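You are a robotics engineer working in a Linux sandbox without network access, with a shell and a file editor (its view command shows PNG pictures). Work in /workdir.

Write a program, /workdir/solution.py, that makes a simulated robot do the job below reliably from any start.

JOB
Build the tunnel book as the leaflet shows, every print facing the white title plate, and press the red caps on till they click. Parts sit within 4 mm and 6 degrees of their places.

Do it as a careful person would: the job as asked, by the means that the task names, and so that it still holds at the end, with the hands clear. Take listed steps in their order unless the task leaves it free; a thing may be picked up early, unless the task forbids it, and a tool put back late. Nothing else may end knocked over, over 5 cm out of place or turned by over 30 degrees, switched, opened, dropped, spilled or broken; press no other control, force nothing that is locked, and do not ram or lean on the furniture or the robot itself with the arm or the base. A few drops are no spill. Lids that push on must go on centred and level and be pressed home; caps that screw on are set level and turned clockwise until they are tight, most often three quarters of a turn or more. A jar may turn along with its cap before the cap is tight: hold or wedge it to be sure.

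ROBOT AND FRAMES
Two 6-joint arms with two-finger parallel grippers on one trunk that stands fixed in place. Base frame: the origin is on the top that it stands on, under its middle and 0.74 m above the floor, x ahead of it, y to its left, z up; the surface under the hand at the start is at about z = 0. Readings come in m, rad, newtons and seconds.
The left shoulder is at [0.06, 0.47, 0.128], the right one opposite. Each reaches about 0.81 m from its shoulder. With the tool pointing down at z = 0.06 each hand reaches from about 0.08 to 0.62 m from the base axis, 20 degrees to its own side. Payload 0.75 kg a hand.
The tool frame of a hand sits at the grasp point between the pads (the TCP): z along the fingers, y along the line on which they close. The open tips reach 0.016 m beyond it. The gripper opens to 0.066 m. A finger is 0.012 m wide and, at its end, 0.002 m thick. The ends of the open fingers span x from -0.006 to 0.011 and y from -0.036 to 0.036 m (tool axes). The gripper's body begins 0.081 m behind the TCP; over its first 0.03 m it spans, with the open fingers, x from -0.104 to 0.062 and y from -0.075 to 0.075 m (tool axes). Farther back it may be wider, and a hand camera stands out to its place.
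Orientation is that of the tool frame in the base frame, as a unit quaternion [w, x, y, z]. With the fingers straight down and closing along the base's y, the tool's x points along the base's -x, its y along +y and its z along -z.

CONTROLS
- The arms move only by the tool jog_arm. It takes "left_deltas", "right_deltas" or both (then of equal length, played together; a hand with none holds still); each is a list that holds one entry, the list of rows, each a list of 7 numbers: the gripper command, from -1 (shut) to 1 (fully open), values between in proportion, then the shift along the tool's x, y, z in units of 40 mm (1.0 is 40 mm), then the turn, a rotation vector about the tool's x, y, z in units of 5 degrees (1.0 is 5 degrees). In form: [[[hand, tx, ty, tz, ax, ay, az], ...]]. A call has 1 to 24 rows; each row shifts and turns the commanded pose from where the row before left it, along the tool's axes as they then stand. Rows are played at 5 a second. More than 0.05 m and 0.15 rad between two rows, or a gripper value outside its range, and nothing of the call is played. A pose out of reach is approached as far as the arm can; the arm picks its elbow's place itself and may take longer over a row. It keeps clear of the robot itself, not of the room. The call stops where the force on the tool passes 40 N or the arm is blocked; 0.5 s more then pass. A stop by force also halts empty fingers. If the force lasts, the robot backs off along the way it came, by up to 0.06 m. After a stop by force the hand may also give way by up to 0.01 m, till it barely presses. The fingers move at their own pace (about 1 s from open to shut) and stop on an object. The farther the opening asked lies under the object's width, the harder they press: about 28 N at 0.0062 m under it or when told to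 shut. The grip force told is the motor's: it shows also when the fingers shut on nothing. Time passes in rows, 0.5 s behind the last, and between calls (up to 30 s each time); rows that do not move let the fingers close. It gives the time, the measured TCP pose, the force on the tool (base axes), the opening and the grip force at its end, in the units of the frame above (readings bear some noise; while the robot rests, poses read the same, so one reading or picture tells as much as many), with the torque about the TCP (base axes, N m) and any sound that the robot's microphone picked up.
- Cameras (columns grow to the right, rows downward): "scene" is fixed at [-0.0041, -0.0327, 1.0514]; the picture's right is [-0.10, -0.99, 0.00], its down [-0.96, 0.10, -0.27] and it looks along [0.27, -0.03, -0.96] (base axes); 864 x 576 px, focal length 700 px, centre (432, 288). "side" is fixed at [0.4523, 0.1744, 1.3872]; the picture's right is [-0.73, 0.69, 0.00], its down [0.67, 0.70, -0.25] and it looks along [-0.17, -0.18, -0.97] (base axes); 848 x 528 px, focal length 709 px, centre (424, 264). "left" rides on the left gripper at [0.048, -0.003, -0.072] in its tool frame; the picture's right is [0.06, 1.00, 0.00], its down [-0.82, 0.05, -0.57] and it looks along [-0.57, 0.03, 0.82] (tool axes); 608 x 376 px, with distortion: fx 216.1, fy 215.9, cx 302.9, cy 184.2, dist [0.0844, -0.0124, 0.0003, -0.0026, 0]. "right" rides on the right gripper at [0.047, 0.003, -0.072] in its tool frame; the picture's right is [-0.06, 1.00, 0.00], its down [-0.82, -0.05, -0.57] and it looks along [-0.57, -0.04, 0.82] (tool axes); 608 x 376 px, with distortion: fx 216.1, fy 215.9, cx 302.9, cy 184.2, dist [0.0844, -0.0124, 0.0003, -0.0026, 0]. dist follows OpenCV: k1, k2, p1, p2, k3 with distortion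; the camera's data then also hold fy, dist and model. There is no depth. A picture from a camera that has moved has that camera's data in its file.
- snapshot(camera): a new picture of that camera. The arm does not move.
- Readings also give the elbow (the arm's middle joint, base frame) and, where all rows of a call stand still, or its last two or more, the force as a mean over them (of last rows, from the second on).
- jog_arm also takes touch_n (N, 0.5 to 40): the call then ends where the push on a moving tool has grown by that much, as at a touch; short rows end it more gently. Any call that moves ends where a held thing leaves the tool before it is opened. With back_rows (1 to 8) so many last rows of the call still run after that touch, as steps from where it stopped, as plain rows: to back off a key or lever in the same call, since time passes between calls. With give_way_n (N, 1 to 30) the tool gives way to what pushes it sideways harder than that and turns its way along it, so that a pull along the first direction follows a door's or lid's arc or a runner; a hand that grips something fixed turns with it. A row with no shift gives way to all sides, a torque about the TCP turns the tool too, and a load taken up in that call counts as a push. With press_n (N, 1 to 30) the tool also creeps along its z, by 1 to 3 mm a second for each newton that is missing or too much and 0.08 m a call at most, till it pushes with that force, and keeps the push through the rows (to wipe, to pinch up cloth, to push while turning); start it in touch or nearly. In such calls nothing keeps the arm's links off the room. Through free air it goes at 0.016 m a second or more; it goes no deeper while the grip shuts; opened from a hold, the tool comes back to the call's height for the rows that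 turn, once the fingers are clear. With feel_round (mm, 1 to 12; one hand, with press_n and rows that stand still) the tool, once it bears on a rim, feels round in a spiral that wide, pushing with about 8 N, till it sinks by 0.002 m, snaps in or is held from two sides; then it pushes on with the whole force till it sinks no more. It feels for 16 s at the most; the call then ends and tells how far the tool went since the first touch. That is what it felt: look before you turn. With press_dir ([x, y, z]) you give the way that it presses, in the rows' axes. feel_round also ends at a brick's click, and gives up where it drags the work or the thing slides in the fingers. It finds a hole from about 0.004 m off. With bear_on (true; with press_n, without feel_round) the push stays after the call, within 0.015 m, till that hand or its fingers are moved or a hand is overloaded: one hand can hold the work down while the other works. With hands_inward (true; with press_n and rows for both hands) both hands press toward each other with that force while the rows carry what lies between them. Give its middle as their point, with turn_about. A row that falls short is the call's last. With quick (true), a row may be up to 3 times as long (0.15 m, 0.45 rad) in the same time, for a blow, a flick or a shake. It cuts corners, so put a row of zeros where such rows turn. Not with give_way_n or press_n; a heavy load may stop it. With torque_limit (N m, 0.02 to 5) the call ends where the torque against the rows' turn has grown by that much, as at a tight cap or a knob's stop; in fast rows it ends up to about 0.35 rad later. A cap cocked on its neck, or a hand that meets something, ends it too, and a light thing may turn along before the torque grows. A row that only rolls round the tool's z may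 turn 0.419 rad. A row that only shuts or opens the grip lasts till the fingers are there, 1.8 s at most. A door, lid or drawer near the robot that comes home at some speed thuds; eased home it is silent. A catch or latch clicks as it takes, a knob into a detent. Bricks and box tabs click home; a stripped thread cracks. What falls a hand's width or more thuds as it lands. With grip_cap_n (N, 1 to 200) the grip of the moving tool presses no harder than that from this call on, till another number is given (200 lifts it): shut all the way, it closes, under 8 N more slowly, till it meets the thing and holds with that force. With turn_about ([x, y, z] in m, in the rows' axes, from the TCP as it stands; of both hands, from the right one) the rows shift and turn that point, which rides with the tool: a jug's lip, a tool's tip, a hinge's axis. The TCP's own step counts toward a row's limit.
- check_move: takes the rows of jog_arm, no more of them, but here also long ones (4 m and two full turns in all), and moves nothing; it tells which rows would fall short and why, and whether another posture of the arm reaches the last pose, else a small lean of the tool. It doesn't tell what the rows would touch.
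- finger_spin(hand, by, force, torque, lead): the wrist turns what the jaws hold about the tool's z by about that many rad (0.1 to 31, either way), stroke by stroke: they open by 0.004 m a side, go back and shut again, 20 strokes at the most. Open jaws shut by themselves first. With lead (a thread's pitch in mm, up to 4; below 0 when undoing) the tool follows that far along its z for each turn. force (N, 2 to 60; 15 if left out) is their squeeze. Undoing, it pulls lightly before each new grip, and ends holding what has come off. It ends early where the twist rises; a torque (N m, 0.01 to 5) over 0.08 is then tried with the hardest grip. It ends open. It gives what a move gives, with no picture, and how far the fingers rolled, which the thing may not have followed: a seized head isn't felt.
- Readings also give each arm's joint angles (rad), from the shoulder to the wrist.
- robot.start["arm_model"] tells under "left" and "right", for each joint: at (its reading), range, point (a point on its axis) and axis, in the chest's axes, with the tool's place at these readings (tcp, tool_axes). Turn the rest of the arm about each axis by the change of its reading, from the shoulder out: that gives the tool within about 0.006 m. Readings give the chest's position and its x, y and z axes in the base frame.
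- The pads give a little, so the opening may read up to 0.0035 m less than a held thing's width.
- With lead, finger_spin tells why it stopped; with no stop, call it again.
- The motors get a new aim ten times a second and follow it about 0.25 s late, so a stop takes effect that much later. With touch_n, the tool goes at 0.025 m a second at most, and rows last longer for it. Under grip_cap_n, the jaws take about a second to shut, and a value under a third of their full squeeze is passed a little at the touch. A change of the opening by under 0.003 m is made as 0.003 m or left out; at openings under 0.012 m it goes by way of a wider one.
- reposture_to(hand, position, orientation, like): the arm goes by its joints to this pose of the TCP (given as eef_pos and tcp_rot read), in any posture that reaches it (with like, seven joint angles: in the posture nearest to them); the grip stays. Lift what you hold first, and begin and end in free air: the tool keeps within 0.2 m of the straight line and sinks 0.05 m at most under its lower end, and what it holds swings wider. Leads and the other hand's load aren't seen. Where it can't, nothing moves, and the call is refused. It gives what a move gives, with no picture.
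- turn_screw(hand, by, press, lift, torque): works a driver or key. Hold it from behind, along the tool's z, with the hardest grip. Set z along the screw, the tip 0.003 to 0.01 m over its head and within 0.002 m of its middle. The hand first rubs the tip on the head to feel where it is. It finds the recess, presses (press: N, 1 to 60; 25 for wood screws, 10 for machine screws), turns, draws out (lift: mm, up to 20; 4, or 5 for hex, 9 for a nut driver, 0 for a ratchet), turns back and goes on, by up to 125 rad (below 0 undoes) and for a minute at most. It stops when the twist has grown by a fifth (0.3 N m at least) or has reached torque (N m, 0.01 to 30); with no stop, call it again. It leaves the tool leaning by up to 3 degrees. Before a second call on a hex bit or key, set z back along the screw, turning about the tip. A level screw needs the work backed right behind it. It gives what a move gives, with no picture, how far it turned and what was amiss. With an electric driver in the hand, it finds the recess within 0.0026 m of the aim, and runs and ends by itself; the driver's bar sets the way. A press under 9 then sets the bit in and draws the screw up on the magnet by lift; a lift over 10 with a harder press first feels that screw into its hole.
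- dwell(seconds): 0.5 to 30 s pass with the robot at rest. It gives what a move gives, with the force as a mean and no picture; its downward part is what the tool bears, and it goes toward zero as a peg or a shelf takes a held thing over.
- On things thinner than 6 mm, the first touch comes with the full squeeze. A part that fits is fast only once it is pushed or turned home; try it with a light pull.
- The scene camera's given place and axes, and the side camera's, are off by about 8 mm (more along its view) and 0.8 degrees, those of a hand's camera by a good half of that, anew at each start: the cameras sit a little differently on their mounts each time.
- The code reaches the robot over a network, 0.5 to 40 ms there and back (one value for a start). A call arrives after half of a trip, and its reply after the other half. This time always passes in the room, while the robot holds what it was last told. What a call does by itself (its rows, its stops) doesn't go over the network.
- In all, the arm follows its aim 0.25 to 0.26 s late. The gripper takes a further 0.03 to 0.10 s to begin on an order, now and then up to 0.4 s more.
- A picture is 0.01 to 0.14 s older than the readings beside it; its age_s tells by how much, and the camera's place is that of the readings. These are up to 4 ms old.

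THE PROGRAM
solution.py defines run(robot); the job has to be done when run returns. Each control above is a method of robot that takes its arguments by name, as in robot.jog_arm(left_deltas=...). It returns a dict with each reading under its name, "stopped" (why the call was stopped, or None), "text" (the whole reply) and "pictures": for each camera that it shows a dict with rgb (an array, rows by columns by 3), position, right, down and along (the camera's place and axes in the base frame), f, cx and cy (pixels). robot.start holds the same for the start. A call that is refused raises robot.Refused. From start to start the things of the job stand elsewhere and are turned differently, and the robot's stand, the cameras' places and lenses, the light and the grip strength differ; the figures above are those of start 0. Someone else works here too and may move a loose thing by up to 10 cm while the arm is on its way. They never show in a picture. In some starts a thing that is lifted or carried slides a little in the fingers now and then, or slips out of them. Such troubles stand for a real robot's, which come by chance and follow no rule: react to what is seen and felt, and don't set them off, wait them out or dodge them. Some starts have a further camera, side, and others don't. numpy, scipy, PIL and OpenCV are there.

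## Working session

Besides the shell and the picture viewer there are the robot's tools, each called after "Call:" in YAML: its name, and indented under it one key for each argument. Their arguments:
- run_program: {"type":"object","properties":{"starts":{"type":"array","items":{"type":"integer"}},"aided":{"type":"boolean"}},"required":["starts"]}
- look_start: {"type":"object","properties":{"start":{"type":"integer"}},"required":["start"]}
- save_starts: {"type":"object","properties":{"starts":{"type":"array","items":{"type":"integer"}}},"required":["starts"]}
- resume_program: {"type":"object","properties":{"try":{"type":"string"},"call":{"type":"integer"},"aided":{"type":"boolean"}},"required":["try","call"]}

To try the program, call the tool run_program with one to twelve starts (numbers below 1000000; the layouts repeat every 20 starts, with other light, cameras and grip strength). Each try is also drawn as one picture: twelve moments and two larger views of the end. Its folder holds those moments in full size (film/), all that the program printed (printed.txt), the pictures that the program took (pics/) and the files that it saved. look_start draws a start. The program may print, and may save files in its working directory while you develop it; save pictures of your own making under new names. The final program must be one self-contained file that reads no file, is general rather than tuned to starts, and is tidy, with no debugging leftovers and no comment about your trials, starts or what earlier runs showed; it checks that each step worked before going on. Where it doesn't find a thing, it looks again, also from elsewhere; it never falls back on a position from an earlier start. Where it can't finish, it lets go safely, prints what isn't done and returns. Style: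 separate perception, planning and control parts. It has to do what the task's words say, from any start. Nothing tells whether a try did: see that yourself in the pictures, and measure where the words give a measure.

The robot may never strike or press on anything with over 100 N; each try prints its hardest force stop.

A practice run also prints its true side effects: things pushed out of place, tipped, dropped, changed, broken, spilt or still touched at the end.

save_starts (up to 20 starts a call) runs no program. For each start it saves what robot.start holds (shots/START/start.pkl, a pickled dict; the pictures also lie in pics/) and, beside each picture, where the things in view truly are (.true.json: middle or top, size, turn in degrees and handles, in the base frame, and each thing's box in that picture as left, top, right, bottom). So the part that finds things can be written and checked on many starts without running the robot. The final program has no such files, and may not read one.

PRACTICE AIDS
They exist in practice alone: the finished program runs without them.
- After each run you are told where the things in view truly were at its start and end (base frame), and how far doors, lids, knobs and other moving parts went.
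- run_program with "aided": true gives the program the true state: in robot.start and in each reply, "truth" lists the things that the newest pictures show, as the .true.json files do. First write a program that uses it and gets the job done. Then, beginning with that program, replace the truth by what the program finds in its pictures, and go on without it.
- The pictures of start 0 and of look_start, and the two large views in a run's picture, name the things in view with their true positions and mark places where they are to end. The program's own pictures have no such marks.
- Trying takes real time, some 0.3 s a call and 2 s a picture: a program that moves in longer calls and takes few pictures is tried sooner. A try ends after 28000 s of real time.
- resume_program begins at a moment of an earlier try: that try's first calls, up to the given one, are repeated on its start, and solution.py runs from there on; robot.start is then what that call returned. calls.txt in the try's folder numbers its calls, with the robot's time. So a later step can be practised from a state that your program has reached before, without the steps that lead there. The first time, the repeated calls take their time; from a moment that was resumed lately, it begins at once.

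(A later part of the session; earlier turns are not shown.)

```bash
cd /workdir && cat src/b_vision.py
```

```text
# ======================================================================================
# Perception: pictures, outlines, and the fit of one to the other
# ======================================================================================

WARMTH, BLUE, RED, REDNESS, ANY = range(5)
Outline = namedtuple("Outline", "points tangents sides channels")
Outline.__doc__ = "Points on edges, with the side on which the named colour channel is higher."
Box = namedtuple("Box", "pose half")


def join(outlines):
    return Outline(*(np.concatenate(field) for field in zip(*outlines)))


def placed(outline, pose):
    return Outline(pose(outline.points), outline.tangents @ pose.R.T, outline.sides @ pose.R.T,
                   outline.channels)


def line(a, b, count, side, channel):
    a, b = np.array(a, float), np.array(b, float)
    points = a + np.outer((np.arange(count) + 0.5) / count, b - a)
    return Outline(points, np.tile(unit(b - a), (count, 1)), np.tile(side, (count, 1)).astype(float),
                   np.full(count, channel))


def arc(centre, radius, count, outward, channel, middle=0.0, span=2 * np.pi):
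    angles = middle + span * ((np.arange(count) + 0.5) / count - 0.5)
    spokes = np.c_[np.cos(angles), np.sin(angles), np.zeros(count)]
    return Outline(centre + radius * spokes, np.cross(Z, spokes), outward * spokes, np.full(count, channel))


def rectangle_sides(low, high):
    """The ends and the outward normal of each side of a rectangle."""
    (x0, y0), (x1, y1) = low[:2], high[:2]
    return [((x0, y0), (x0, y1), -X), ((x1, y0), (x1, y1), X),
            ((x0, y0), (x1, y0), -Y), ((x0, y1), (x1, y1), Y)]


def block_outline(block, eye, spacing, channel):
    """The silhouette of a low block against what it stands on."""
    lines = []
    for a, b, normal in rectangle_sides(*block):
        z = block[0][2] if (eye[:2] - a) @ normal[:2] > 0 else block[1][2]
        count = max(4, int(np.linalg.norm(np.subtract(b, a)) / spacing))
        lines.append(line((*a, z), (*b, z), count, -normal, channel))
    return join(lines)


def cylinder_sides(radius, z0, z1, eye, count, channel):
    """The two silhouette lines of a cylinder about the z axis."""
    bearing = np.arctan2(eye[1], eye[0])
    spread = np.arccos(min(1.0, radius / max(np.hypot(eye[0], eye[1]), 1e-9)))
    spokes = [np.array([np.cos(a), np.sin(a), 0]) for a in (bearing - spread, bearing + spread)]
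    return join([line(radius * s + Z * z0, radius * s + Z * z1, count, -s, channel) for s in spokes])


def silhouette(solid, eye, count, channel):
    """The outline of a convex solid, given by points on it."""
    middle = solid.mean(0)
    ahead = unit(middle - eye)
    right = unit(np.cross(ahead, np.eye(3)[np.abs(ahead).argmin()]))
    rays = solid - eye
    flat = rays @ np.c_[right, np.cross(ahead, right)] / (rays @ ahead)[:, None]
    ring = cv2.convexHull(flat.astype(np.float32), returnPoints=False)[:, 0]
    ring = np.r_[ring, ring[0]]
    lengths = np.r_[0, np.cumsum(np.linalg.norm(np.diff(flat[ring], axis=0), axis=1))]
    marks = (np.arange(count) + 0.5) / count * lengths[-1]
    k = np.searchsorted(lengths, marks) - 1
    a, b = solid[ring[k]], solid[ring[k + 1]]
    points = a + (b - a) * ((marks - lengths[k]) / np.diff(lengths)[k])[:, None]
    return Outline(points, unit(b - a), middle - points, np.full(count, channel))


def revolved(profile):
    """Points on a solid of revolution about the z axis, given by radii and heights."""
    return np.concatenate([arc(Z * height, radius, 40, 1, ANY).points for radius, height in profile])


def corners(low, high):
    return np.stack(np.meshgrid(*zip(low, high), indexing="ij"), -1).reshape(-1, 3)


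def box_between(low, high):
    return Box(Pose(np.add(low, high) / 2), np.subtract(high, low) / 2)


def moved(pose, box):
    return Box(pose @ box.pose, box.half)


def hidden(eye, points, boxes):
    """Which points lie behind a box. A box doesn't hide what lies on or in itself."""
    result = np.zeros(len(points), bool)
    for pose, half in boxes:
        origin, ends = (eye - pose.p) @ pose.R, (points - pose.p) @ pose.R
        rays = np.where(np.abs(ends - origin) < 1e-9, 1e-9, ends - origin)
        t0, t1 = (-half - origin) / rays, (half - origin) / rays
        enter, leave = np.minimum(t0, t1).max(1), np.maximum(t0, t1).min(1)
        result |= (enter < leave) & (enter > 0) & (enter < 1) & (np.abs(ends) > half + 0.002).any(1)
    return result


class View:
    """A picture with the pose of its camera."""

    def __init__(self, picture, pose):
        self.pose = pose
        self.rgb = np.asarray(picture["rgb"])
        self.focal = np.array([picture["f"], picture.get("fy", picture["f"])])
        self.centre = np.array([picture["cx"], picture["cy"]])
        self.lens = np.array(picture.get("dist", np.zeros(5)), float)
        self.smooth = cv2.GaussianBlur(self.rgb.astype(np.float32), (0, 0), 0.8)
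        self.range = np.zeros(self.rgb.shape[:2], np.float32)
        self.range[4:-4, 4:-4] = 10.0

    def project(self, points):
        local = (np.asarray(points, float) - self.pose.p) @ self.pose.R
        depth = np.maximum(local[..., 2], 1e-3)
        x, y = local[..., 0] / depth, local[..., 1] / depth
        k1, k2, p1, p2, k3 = self.lens
        r2 = np.minimum(x * x + y * y, 4.0)
        gain = 1 + r2 * (k1 + r2 * (k2 + r2 * k3))
        bent = np.stack([x * gain + 2 * p1 * x * y + p2 * (r2 + 2 * x * x),
                         y * gain + p1 * (r2 + 2 * y * y) + 2 * p2 * x * y], -1)
        return bent * self.focal + self.centre

    def rays(self, pixels):
        pixels = np.asarray(pixels, float)
        matrix = np.array([[self.focal[0], 0, self.centre[0]], [0, self.focal[1], self.centre[1]], [0, 0, 1]])
        flat = cv2.undistortPointsIter(pixels.reshape(-1, 1, 2), matrix, self.lens, None, None, (3, 30, 1e-6))
        flat = flat.reshape(pixels.shape)
        return unit(np.concatenate([flat, np.ones(flat.shape[:-1] + (1,))], -1) @ self.pose.R.T)

    def on_level(self, pixels, z):
        rays = self.rays(pixels)
        return self.pose.p + rays * ((z - self.pose.p[2]) / np.minimum(rays[..., 2], -1e-3))[..., None]

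    @staticmethod
    def sample(image, pixels, interpolation=cv2.INTER_LINEAR):
        """The image's values at an array of pixels of any shape."""
        count = pixels.size // 2
        grid = np.resize(np.clip(pixels, -100, 2000).astype(np.float32), (count // 256 + 1, 256, 2))
        values = cv2.remap(image, grid, None, interpolation).reshape(-1, *image.shape[2:])
        return values[:count].reshape(pixels.shape[:-1] + image.shape[2:])

    def colours(self, points):
        return self.sample(self.smooth, self.project(points))

    def depths(self, points):
        return (points - self.pose.p) @ self.pose.R[:, 2]

    def shows(self, points, pixels):
        depths = self.depths(points)
        return (depths > 0.02) & (depths < self.sample(self.range, pixels, cv2.INTER_NEAREST))

    def sees(self, points, boxes=()):
        return self.shows(points, self.project(points)) & ~hidden(self.pose.p, points, boxes)

    def blank_out(self, solids, margin):
        """Leave out what lies behind these convex sets of points."""
        cover = np.full_like(self.range, 10.0)
        for depth, k in sorted(((float(self.depths(solid).min()), k) for k, solid in enumerate(solids)), reverse=True):
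            hull = cv2.convexHull(np.clip(self.project(solids[k]), -3000, 3000).astype(np.int32))
            cv2.fillConvexPoly(cover, hull, depth)
            cv2.polylines(cover, [hull], True, depth, 2 * margin)
        self.range = np.minimum(self.range, cover)

    def normals(self, outline):
        """Where an outline's points fall in the picture, and the normals to their high side."""
        pixels = self.project(outline.points)
        along = unit(self.project(outline.points + 1e-4 * outline.tangents) - pixels)
        normals = along[..., ::-1] * (-1, 1)
        side = ((self.project(outline.points + 1e-4 * outline.sides) - pixels) * normals).sum(-1)
        return pixels, normals * np.where(side < 0, -1, 1)[..., None]

    @staticmethod
    def strength(change, channels):
        """How well a change of colour across an edge suits the edge's channel."""
        red, green, blue = np.moveaxis(change, -1, 0)
        contrast = np.sqrt((red ** 2 + green ** 2 + blue ** 2) / 3 + (red - blue) ** 2 + (red - green) ** 2)
        return np.choose(channels, [red - blue, blue, red, red - green, contrast])

    def support(self, outline, shifts, rotations, width):
        """How well the picture bears out an outline at each of many poses, from -1 to 1."""
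        points, tangents, sides = (np.einsum("nij,pj->npi", rotations, field) for field in outline[:3])
        points = points + shifts[:, None]
        pixels, normals = self.normals(Outline(points, tangents, sides, None))
        change = self.sample(self.smooth, pixels + width * normals) - self.sample(self.smooth, pixels - width * normals)
        strength = self.strength(change, outline.channels)
        return (strength / (np.abs(strength) + 25) * self.shows(points, pixels)).mean(1)

    def edge_profiles(self, outline, reach):
        """The strength of the expected edge across each outline point, at half-pixel steps."""
        pixels, normals = self.normals(outline)
        offsets = np.arange(-reach - 1, reach + 1.01, 0.5)
        across = pixels[:, None] + offsets[None, :, None] * normals[:, None]
        along = np.c_[-normals[:, 1], normals[:, 0]][:, None]
        colours = np.mean([self.sample(self.smooth, across + s * along, cv2.INTER_CUBIC) for s in (-0.8, 0, 0.8)], 0)
        return pixels, normals, offsets[1:-1], self.strength(colours[:, 2:] - colours[:, :-2], outline.channels[:, None])

    def match(self, outline, reach, boxes=()):
        """The outline points that have an edge within reach: points, edge pixels, normals, number tried."""
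        shown = self.sees(outline.points, boxes)
        outline = Outline(*(field[shown] for field in outline))
        if not shown.any():
            return outline.points, np.zeros((0, 2)), np.zeros((0, 2)), 0
        pixels, normals, offsets, strength = self.edge_profiles(outline, reach)
        before, here, after = strength[:, :-2], strength[:, 1:-1], strength[:, 2:]
        peaks = np.where((here >= before) & (here > after), here, 0)
        rows = np.arange(len(peaks))
        best = np.argmax(peaks * np.exp(-0.5 * (offsets[1:-1] / reach) ** 2), 1)
        a, b, c = before[rows, best], here[rows, best], after[rows, best]
        shift = offsets[1:-1][best] + 0.25 * (a - c) / np.minimum(a - 2 * b + c, -1e-6)
        found = peaks[rows, best] > 3.0
        return outline.points[found], (pixels + shift[:, None] * normals)[found], normals[found], len(rows)

    def misfit(self, points, edges, normals, pivot):
        """How far the edges lie from the points (px), and how a nudge of the points moves them."""
        pixels = self.project(points)
        slope = np.stack([((self.project(points + 1e-5 * axis) - pixels) * normals).sum(1) / 1e-5
                          for axis in np.eye(3)], 1)
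        return ((edges - pixels) * normals).sum(1), np.c_[slope, np.cross(points - pivot, slope)]


Fit = namedtuple("Fit", "pose information agreeing tried")
EDGE_NOISE = 0.6


def edge_equations(misses, slopes, reach):
    weights = 1 / (1 + (misses / (0.22 * reach)) ** 2) / EDGE_NOISE ** 2
    return slopes.T @ (slopes * weights[:, None]), slopes.T @ (weights * misses)


def fit_camera(view, outline_from, boxes, prior, reaches):
    """Move a view's camera so that a known outline lies on the picture's edges."""
    start = view.pose
    for reach in reaches:
        points, edges, normals, tried = view.match(outline_from(view.pose.p), reach, boxes)
        for _ in range(3):
            misses, slopes = view.misfit(points, edges, normals, view.pose.p)
            information, pull = edge_equations(misses, -slopes, reach)
            view.pose = view.pose.nudged(np.linalg.solve(information + prior, pull + prior @ view.pose.step_to(start)))
    return Fit(view.pose, information, int((np.abs(misses) < 0.8).sum()), tried)


def fit_thing(views, outline_from, start, boxes, prior, reaches, pivot=None):
    """Move a thing so that its outline lies on the edges of one or more pictures.

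    The prior tells how far the thing may shift and turn about the pivot, a point of the kit frame.
    """
    first = pose = Pose(start.p if pivot is None else pivot)
    thing = first.inverse() @ start
    for reach in reaches:
        matches = [view.match(placed(outline_from((pose @ thing).inverse()(view.pose.p)), pose @ thing), reach, boxes)
                   for view in views]
        own = [pose.inverse()(match[0]) for match in matches]
        for _ in range(3):
            terms = [view.misfit(pose(points), match[1], match[2], pose.p)
                     for view, points, match in zip(views, own, matches)]
            misses, slopes = (np.concatenate(field) for field in zip(*terms))
            information, pull = edge_equations(misses, slopes, reach)
            pose = pose.nudged(np.linalg.solve(information + prior, pull + prior @ pose.step_to(first)))
    return Fit(pose @ thing, information, int((np.abs(misses) < 0.8).sum()), sum(match[3] for match in matches))


def search_thing(views, outline_from, start, frame, ranges, count=3, width=1.5):
    """The best of many poses of a thing: shifted along and turned about a frame's axes by the six ranges."""
    steps = np.stack(np.meshgrid(*ranges, indexing="ij"), -1).reshape(-1, 6)
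    turns = Rotation.from_rotvec(steps[:, 3:] @ frame.R.T).as_matrix()
    shifts, rotations = frame.p + steps[:, :3] @ frame.R.T + turns @ (start.p - frame.p), turns @ start.R
    scores = np.zeros(len(steps))
    for view in views:
        outline = outline_from(start.inverse()(view.pose.p))
        for part in np.array_split(np.arange(len(steps)), len(steps) // 2000 + 1):
            scores[part] += view.support(outline, shifts[part], rotations[part], width)
    return [Pose(shifts[k], rotations[k]) for k in np.argsort(-scores)[:count]]


def spread(reach, step):
    count = int(round(reach / step))
    return np.arange(-count, count + 1) * step


def trust(shifts, turns, axes=np.eye(3)):
    """The information matrix of a pose known to within these shifts and turns along the given axes."""
    frame = np.kron(np.eye(2), axes)
    return frame @ np.diag(1 / np.r_[np.broadcast_to(shifts, 3), np.broadcast_to(turns, 3)] ** 2) @ frame.T


# --------------------------------------------------------------------------------------
# The kit's fixtures, and the calibration of an arm against them
# --------------------------------------------------------------------------------------

def fixture_outline(eye, slots=(), holes=HOLES):
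    """The edges of base, holder, rack and board as seen from a place, with the empty slots and holes."""
    parts = [block_outline(HOLDER, eye, 0.015, WARMTH), block_outline(RACK, eye, 0.015, WARMTH)]
    parts += [arc(np.r_[hole, BASE_Z], HOLE_RADIUS, 14, 1, WARMTH) for hole in holes]
    parts += [line((*a, BASE_Z), (*b, BASE_Z), 5, -normal, BLUE) for a, b, normal in rectangle_sides(*PLATE)]
    parts += [line((*a, FLOOR_Z), (*b, FLOOR_Z), 30, normal, ANY) for a, b, normal in rectangle_sides(*BOARD)]
    for rim, top in zip(rectangle_sides(*FENCE), rectangle_sides(*BASE)):
        slopes = [((a - eye[:2]) @ normal[:2]) / (eye[2] - z) for (a, _, normal), z in ((rim, FENCE[1][2]), (top, BASE_Z))]
        (a, b, normal), z = (rim, FLOOR_Z) if slopes[0] < 0 else (rim, FENCE[1][2]) if slopes[0] > slopes[1] else (top, BASE_Z)
        parts.append(line((*a, z), (*b, z), 14, -normal, WARMTH))
    for x in slots:
        for s in (-1, 1):
            lip = np.array([x + s * SLOT_HALF[0], 0, BASE_Z - SLOT_CHAMFER])
            parts.append(line(lip - 0.052 * Y, lip + 0.052 * Y, 8, s * X, WARMTH))
    return join(parts)


def search_kit(view):
    """Where the kit stands in the frame of a view that looks down on it, to a few millimetres."""
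    cell, size = 0.003, 360
    axis = (np.arange(size) - size // 2) * cell
    middle = view.on_level(view.centre, 0.033)
    grid = np.stack(np.broadcast_arrays(middle[0] + axis[:, None], middle[1] + axis[None], 0.033), -1)
    pixels = view.project(grid)
    colours = view.sample(view.smooth, pixels)
    shown = cv2.erode(view.shows(grid, pixels).astype(np.uint8), np.ones((5, 5), np.uint8))
    warmth = cv2.GaussianBlur((colours[..., 0] - colours[..., 2]) / (colours.sum(-1) + 60), (0, 0), 1.3)
    slope = np.stack(np.gradient(warmth), -1) * shown[..., None]
    slope = (slope / (np.linalg.norm(slope, axis=-1, keepdims=True) + 0.012)).astype(np.float32)
    outline = join([block_outline(block, Z, 0.004, WARMTH) for block in (FENCE, HOLDER, RACK)]
                   + [arc(np.r_[hole, 0], HOLE_RADIUS, 14, 1, WARMTH) for hole in HOLES])
    half, best = 120, (-1.0, None)
    for yaw in np.radians(np.arange(-24, 24.1, 2)):
        for scale in (0.95, 1.0, 1.05):
            turned = placed(outline, Pose(R=turn(Z * yaw)))
            cells = np.round(turned.points[:, :2] * scale / cell).astype(int) + half
            stencil = np.zeros((2 * half + 1, 2 * half + 1, 2), np.float32)
            stencil[cells[:, 0], cells[:, 1]] = turned.sides[:, :2]
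            score = cv2.matchTemplate(slope, stencil, cv2.TM_CCORR)
            i, j = np.unravel_index(score.argmax(), score.shape)
            if score[i, j] > best[0]:
                best = score[i, j], Pose(grid[i + half, j + half] * (1, 1, 0), turn(Z * yaw))
    return best[1]


class Calibration:
    """Where an arm's tool and camera truly are in the kit frame, given its motors' readings.

    The unknowns are the kit's place and turn, the joints' offsets, the sag of shoulder and
    elbow, and the error of the camera's mount.
    """

    KIT, OFFSETS, SAG, MOUNT = slice(0, 6), slice(6, 12), slice(12, 14), slice(14, 20)
    SPREAD = np.r_[0.04, 0.04, 0.002, 0.002, 0.002, 0.05, 0.001, [0.03] * 5, 0.004, 0.004, [0.006] * 3, [0.008] * 3]
    UNMODELLED = np.diag(np.r_[[0.0003] * 3, [0.0015] * 3] ** 2)

    def __init__(self, chain, mount):
        self.chain, self.mount = chain, mount
        self.restart(Pose())

    def restart(self, kit):
        self.expected = np.zeros(20)
        self.expected[self.KIT] = Pose().step_to(kit)
        self.expected[self.SAG] = -0.002, 0.010
        self.values = self.expected.copy()
        self.covariance = np.diag(self.SPREAD ** 2)
        self.sightings = []

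    def bend(self, q, values):
        """How far the links stand from the motors' angles."""
        bend = values[self.OFFSETS].copy()
        bend[1:3] += values[self.SAG] * (np.sin(q[1] + 0.2), np.sin(q[1] + q[2]))
        return bend

    def kit(self):
        return Pose().nudged(self.values[self.KIT])

    def tool(self, q, values=None):
        values = self.values if values is None else values
        return Pose().nudged(values[self.KIT]).inverse() @ self.chain.pose(q + self.bend(q, values))

    def camera(self, q, values=None):
        values = self.values if values is None else values
        return self.tool(q, values) @ self.mount.nudged(values[self.MOUNT])

    def solve(self, tool, seed=None):
        """The motor angles that truly bring the tool to a pose, or None."""
        target = self.kit() @ tool
        seed = self.chain.usual_posture(target) if seed is None else seed
        links = self.chain.solve(target, seed + self.bend(seed, self.values))
        if links is None:
            return None
        q = links - self.bend(links - self.bend(links, self.values), self.values)
        return q if self.chain.allows(q) else None

    def slopes(self, q):
        camera = self.camera(q)
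        return np.stack([camera.step_to(self.camera(q, self.values + 1e-4 * e)) / 1e-4 for e in np.eye(20)], 1)

    def camera_doubt(self, q):
        """The covariance of the camera's predicted pose."""
        slopes = self.slopes(q)
        return slopes @ self.covariance @ slopes.T + self.UNMODELLED

    def add(self, q, fit):
        """Take in a camera pose that was measured against the kit."""
        doubt = np.linalg.inv(fit.information + trust(0.05, 0.2)) + self.UNMODELLED
        self.sightings.append((q, fit.pose, np.linalg.inv(doubt), self.slopes(q)))
        if len(self.sightings) < 8:
            self.sightings = [(q, pose, weight, self.slopes(q)) for q, pose, weight, _ in self.sightings]
        for _ in range(2):
            information = np.diag(1 / self.SPREAD ** 2)
            pull = information @ (self.expected - self.values)
            for q, pose, weight, slopes in self.sightings:
                miss = self.camera(q).step_to(pose)
                weight = weight / (1 + miss @ weight @ miss / 25) if len(self.sightings) > 4 else weight
                information += slopes.T @ weight @ slopes
                pull += slopes.T @ weight @ miss
            self.covariance = np.linalg.inv(information)
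            self.values = self.values + self.covariance @ pull
```

```bash
cd /workdir && cat src/c_parts.py
```

```text
# --------------------------------------------------------------------------------------
# The parts' outlines, each in its own frame
# --------------------------------------------------------------------------------------

PIN = revolved([(PIN_RADIUS, PILLAR_HEIGHT), (PIN_RADIUS, PIN_TOP - 0.003), (PIN_TIP_RADIUS, PIN_TOP)])
CAP = revolved([(CAP_RADIUS, 0)] + [(CAP_RADIUS * np.cos(a), CAP_WALL + (CAP_HEIGHT - CAP_WALL) * np.sin(a))
                                    for a in np.radians([0, 20, 40, 60, 80])])


def card_outline(eye):
    parts = [silhouette(corners(*BLOCKS["card"]), eye, 70, ANY)]
    if abs(eye[0]) < 0.01:
        ends = [np.array([0, s * CARD_HALF[1], CARD_HEIGHT]) for s in (-1, 1)]
        parts += [line(end - 0.0005 * X, end + 0.0005 * X, 3, Y, ANY) for end in ends]
    return join(parts)


def pillar_outline(eye):
    bearing, distance = np.arctan2(eye[1], eye[0]), np.hypot(eye[0], eye[1])
    parts = [arc(Z * PILLAR_HEIGHT, PILLAR_RADIUS, 24, -1, ANY, bearing, 1.5 * np.pi), silhouette(PIN, eye, 24, WARMTH)]
    if distance > 1.2 * PILLAR_RADIUS:
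        parts += [cylinder_sides(PILLAR_RADIUS, 0, PILLAR_HEIGHT, eye, 20, ANY),
                  arc(np.zeros(3), PILLAR_RADIUS, 12, -1, BLUE, bearing, 2 * np.arccos(PILLAR_RADIUS / distance))]
    return join(parts)


def pin_outline(eye):
    """The part of a pin that stands above the rail."""
    return silhouette(np.maximum(PIN, (-1, -1, PILLAR_HEIGHT + RAIL_HEIGHT - 0.002)), eye, 30, WARMTH)


def rail_outline(eye):
    holes = [arc(np.array([s * RAIL_HOLE_X, 0, RAIL_HEIGHT]), RAIL_HOLE_RADIUS, 12, 1, ANY) for s in (-1, 1)]
    ends = [np.array([s * RAIL_HALF[0], 0, RAIL_HEIGHT * (s * eye[0] < RAIL_HALF[0])]) for s in (-1, 1)]
    return join([silhouette(corners(*BLOCKS["rail"]), eye, 70, ANY)] + holes
                + [line(end - 0.013 * Y, end + 0.013 * Y, 6, X, ANY) for end in ends])


def cap_outline(eye):
    parts = [silhouette(CAP, eye, 48, REDNESS)]
    if unit(eye)[2] < -0.35:
        parts.append(arc(np.zeros(3), CAP_BORE, 16, 1, RED))
    return join(parts)


def base_outline(eye, slots, holes):
    parts = [arc(np.r_[hole, BASE_Z], HOLE_RADIUS, 20, 1, WARMTH) for hole in holes]
    parts += [line((*a, BASE_Z), (*b, BASE_Z), 5, -normal, BLUE) for a, b, normal in rectangle_sides(*PLATE)]
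    for x in slots:
        for s in (-1, 1):
            lip = np.array([x + s * SLOT_HALF[0], 0, BASE_Z - SLOT_CHAMFER])
            parts.append(line(lip - 0.052 * Y, lip + 0.052 * Y, 8, s * X, WARMTH))
    return join(parts)


OUTLINES = {"card": card_outline, "pillar": pillar_outline, "rail": rail_outline, "cap": cap_outline}


# --------------------------------------------------------------------------------------
# Finding the parts
# --------------------------------------------------------------------------------------

def merit(fit):
    return fit.agreeing - 0.4 * fit.tried


def convincing(fit, share=0.6):
    return fit.agreeing >= max(15, share * fit.tried)


def board_grey(view, boxes):
    """The colour of the grey board in a view, which tells the light and the camera's cast."""
    axes = np.linspace(BOARD[0][:2], BOARD[1][:2], 60)[1:-1].T
    points = np.stack(np.meshgrid(*axes, FLOOR_Z), -1).reshape(-1, 3)
    points = points[view.sees(points, boxes) & (gaps(points, boxes) > 0.004)]
    return np.median(view.colours(points), 0) if len(points) > 30 else np.full(3, view.smooth.mean())


def gaps(points, boxes):
    return np.min([(np.abs((points - pose.p) @ pose.R) - half).max(-1) for pose, half in boxes], 0)


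def read_prints(view, boxes):
    """For each print, the rack's slot that holds it, and how far the worst colour is from its print."""
    patch = np.array([(-CARD_HALF[0], s * y, z) for s in (-1, 1)
                      for y in np.linspace(0.030, 0.048, 4) for z in np.linspace(0.085, 0.096, 4)])
    seen = np.array([np.median(view.colours(patch + (x, RACK_Y, FLOOR_Z)), 0) for x in RACK_X])
    ratios = np.log(np.maximum(seen, 1))[None] - np.log(board_grey(view, boxes) * list(PRINTS.values()))[:, None]
    ratios -= np.log(np.maximum(seen, 1)).mean() - np.log(board_grey(view, boxes) * list(PRINTS.values())).mean()
    distances = np.linalg.norm(ratios - 0.7 * ratios.mean(-1, keepdims=True), axis=-1)
    prints, slots = linear_sum_assignment(distances ** 2)
    return slots, distances[prints, slots].max()


class Floor:
    """What some views show on board and table, seen from above: how red and how brown each spot is."""

    CELL = 0.002
    LOW, HIGH = np.array([-0.34, -0.56]), np.array([0.30, 0.42])

    def __init__(self, views, boxes):
        axes = [np.arange(a, b, self.CELL) for a, b in zip(self.LOW, self.HIGH)]
        self.grid = np.stack(np.meshgrid(*axes, 0.0, indexing="ij"), -1)[:, :, 0]
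        self.grid[..., 2] = floor_under(self.grid) + 0.008
        points = self.grid.reshape(-1, 3)
        free = np.flatnonzero(gaps(points, boxes) > 0.002)
        sums = np.zeros((len(points), 3))
        for view in views:
            cells = free[view.sees(points[free])]
            cells = cells[~hidden(view.pose.p, points[cells], boxes)]
            grey = board_grey(view, boxes)
            red, green, blue = (view.colours(points[cells]) * grey.mean() / grey).T
            tint, warmth = np.array([red + blue - 2 * green, red - green]) / (red + green + blue + 30)
            weight = unit(view.pose.p - points[cells])[:, 2] ** 4 / (view.pose.p[2] - points[cells, 2])
            sums[cells] += weight[:, None] * np.c_[np.ones(len(cells)), tint > 0.22, (tint > 0) & (tint < 0.22) & (warmth > 0.03)]
        weights, red, brown = np.moveaxis(sums.reshape(self.grid.shape).astype(np.float32), -1, 0)
        self.seen = (weights > 0.2).astype(np.float32)
        self.red, self.brown = (self.seen * field / np.maximum(weights, 1e-6) for field in (red, brown))

    def caps(self):
        """The middles of the red spots of a cap's size."""
        disc = cv2.getStructuringElement(cv2.MORPH_ELLIPSE, (9, 9)).astype(np.float32)
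        cover = cv2.GaussianBlur(cv2.filter2D(self.red, -1, disc / disc.sum()), (0, 0), 1)
        found = []
        while cover.max() > 0.4 and len(found) < 8:
            i, j = np.unravel_index(cover.argmax(), cover.shape)
            found.append(self.grid[i, j].copy())
            cv2.circle(cover, (int(j), int(i)), 8, 0, -1)
        return found

    def rails(self):
        """The poses of the brown bars of a rail's size, as if lying flat."""
        axis = np.arange(-50, 51) * self.CELL
        yaws = np.radians(np.arange(0, 180, 4))
        brown, found = self.brown.copy(), []
        while len(found) < 2:
            best = (0.45, None)
            for yaw in yaws:
                local = np.abs(np.stack(np.meshgrid(axis, axis, 0, indexing="ij"), -1)[:, :, 0] @ turn(Z * yaw))[..., :2]
                inside, around = ((local < np.add(RAIL_HALF, margin)).all(-1) for margin in (0, 0.008))
                stencil = (inside - 0.4 * (around & ~inside)) / inside.sum()
                score = cv2.filter2D(brown, -1, stencil.astype(np.float32), borderType=cv2.BORDER_CONSTANT)
                i, j = np.unravel_index(score.argmax(), score.shape)
                if score[i, j] > best[0]:
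                    best = score[i, j], Pose(self.grid[i, j] - 0.008 * Z, turn(Z * yaw))
            if best[1] is None:
                break
            found.append(best[1])
            brown[(np.abs((self.grid - best[1].p) @ best[1].R)[..., :2] < np.add(RAIL_HALF, 0.002)).all(-1)] = 0
        return found


def rail_rests(flat):
    """The ways a rail may rest at a place: flat, or tipped over an edge of the board."""
    rests = [Pose((*flat.p[:2], z), flat.R) for z in (0, FLOOR_Z) if z in floor_under(flat(0.3 * corners(*BLOCKS["rail"])))]
    for (a, _, normal) in rectangle_sides(*BOARD):
        hinge = Pose((*a, FLOOR_Z))
        level = Pose((*flat.p[:2], FLOOR_Z), flat.R)
        beyond = (level(corners(*BLOCKS["rail"])) - hinge.p) @ normal
        if beyond.mean() > -0.008 and beyond.min() < 0.005:
            for scale in (0.8, 1.0, 1.25):
                tip = np.arcsin(min(0.7, scale * FLOOR_Z / beyond.max()))
                rests.append(Pose(hinge.p, turn(np.cross(Z, normal) * tip)) @ hinge.inverse() @ level)
    return rests


def see_rail(view, flat, boxes):
    """The pose of a loose rail in a close view, given roughly where it lies."""
    fits = []
    for rest in rail_rests(flat):
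        ranges = (spread(0.008, 0.002), spread(0.008, 0.002), 0, 0, 0, spread(0.1, 0.02))
        prior = trust((0.005, 0.005, 0.002), (0.06, 0.02, 0.1), rest.R)
        for start in search_thing([view], rail_outline, rest, rest, ranges, 2, 2.5):
            fits.append(fit_thing([view], rail_outline, start, boxes, prior, (5, 3, 2, 1.5)))
    return max(fits, key=merit)


def cap_resting(middle, axis):
    """The pose of a cap with its middle above a place and its dome along an axis; its y axis is level."""
    across = unit(np.cross(Z, axis)) if abs(axis[2]) < 0.9 else Y
    height = floor_under(middle) + (CAP_RADIUS if abs(axis[2]) < 0.9 else CAP_HEIGHT / 2)
    return Pose(np.r_[middle[:2], height] - axis * CAP_HEIGHT / 2, np.c_[np.cross(across, axis), across, axis])


def see_cap(view, middle, boxes):
    """The pose of a loose cap in a close view from above: upright, upside down or on its side."""
    fits = []
    for axis in [Z, -Z] + [heading(azimuth) for azimuth in range(0, 360, 30)]:
        rest = cap_resting(middle, axis)
        frame = Pose(rest(Z * CAP_HEIGHT / 2))
        start, = search_thing([view], cap_outline, rest, frame, [spread(0.004, 0.001)] * 2 + [0] * 4, 1, 2.5)
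        prior = trust((0.003, 0.003, 0.0007), (0.01, 0.01, 0.3 if axis[2] == 0 else 0.01))
        fits.append(fit_thing([view], cap_outline, start, boxes, prior, (4, 3, 2, 1.5), start(Z * CAP_HEIGHT / 2)))
    return max(fits, key=merit)


def see_again(view, kind, pose, boxes):
    """The pose of a loose part that ought to lie within a few millimetres of where it was seen."""
    ranges = [spread(0.004, 0.001)] * 2 + [0] * 4
    prior = trust((0.003, 0.003, 0.001), (0.01, 0.01, 0.02))
    starts = [pose] + search_thing([view], OUTLINES[kind], pose, Pose(pose.p), ranges, 2)
    return max((fit_thing([view], OUTLINES[kind], start, boxes, prior, (4, 3, 2, 1.5)) for start in starts), key=merit)


def squared(held):
    """A pose in the hand, set midway between the pads and parallel to them."""
    across = held.R[:, np.abs(held.R[1]).argmax()]
    return Pose(held.p * (1, 0, 1), turn(np.cross(across * np.sign(across[1]), Y)) @ held.R)


def see_in_hand(views, tool, kind, held, boxes):
    """Where a gripped part is: it may have slid along the pads and turned between them."""
    outline_from, held = OUTLINES[kind], squared(held)
    pinch = Pose(tool(Z * 0.008), tool.R)
    prior = trust((0.003, 0.0006, 0.003), (0.02, 0.1, 0.01), tool.R)
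    fits = [fit_thing(views, outline_from, tool @ held, boxes, prior, (4, 3, 2, 1.5), pinch.p)]
    for scale in (1, 3):
        if convincing(max(fits, key=merit), 0.85 if scale == 1 else 0.65):
            break
        ranges = (spread(0.005 * scale, 0.001), 0, spread(0.004 * scale, 0.002), 0, spread(0.1 * scale, 0.02), 0)
        fits += [fit_thing(views, outline_from, start, boxes, prior, (4, 3, 2, 1.5), pinch.p)
                 for start in search_thing(views, outline_from, tool @ held, pinch, ranges)]
    return max(fits, key=merit)


def see_base(view, slots, holes, boxes):
    """Where the base, which has some play in its fence, stands in a view."""
    prior = trust((0.0012, 0.0012, 0.0004), (0.002, 0.002, 0.006))
    fit = fit_thing([view], lambda eye: base_outline(eye, slots, holes), Pose(), boxes, prior, (4, 3, 2, 1.5))
    return fit.pose if convincing(fit) else Pose()


def see_standing(view, part, outline_from, boxes):
    """Where a part stands in a slot or hole, in which it may lean a little."""
    foot = Pose(part.p + 0.009 * Z)
    prior = trust((0.001, 0.001, 0.002), (0.02, 0.02, 0.01))
    ranges = (0, 0, 0, spread(0.05, 0.007), spread(0.05, 0.007), 0)
    return max((fit_thing([view], outline_from, start, boxes, prior, (3, 2, 1.5), foot.p)
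                for start in search_thing([view], outline_from, part, foot, ranges, 2)), key=merit)


def see_pin(view, pillar, boxes):
    """Where a pillar stands, by the pin that shows above its rail."""
    start, = search_thing([view], pin_outline, pillar, pillar, [spread(0.003, 0.0005)] * 2 + [0] * 4, 1)
    return fit_thing([view], pin_outline, start, boxes, trust((0.002, 0.002, 0.0003), 0.0005), (3, 2, 1.5))


def see_hole(view, hole, boxes):
    """The middle of an empty hole in the base's top, or None."""
    rim, start = arc(np.zeros(3), HOLE_RADIUS, 30, 1, WARMTH), Pose((*hole, BASE_Z))
    start, = search_thing([view], lambda eye: rim, start, start, [spread(0.003, 0.001)] * 2 + [0] * 4, 1)
    fit = fit_thing([view], lambda eye: rim, start, boxes, trust((0.002, 0.002, 0.0002), 0.001), (3, 2, 1.5))
    dbg('  hole', fit.agreeing, fit.tried, (fit.pose.p - (*hole, BASE_Z)) * 1e3)
    return fit.pose.p if convincing(fit) else None
```

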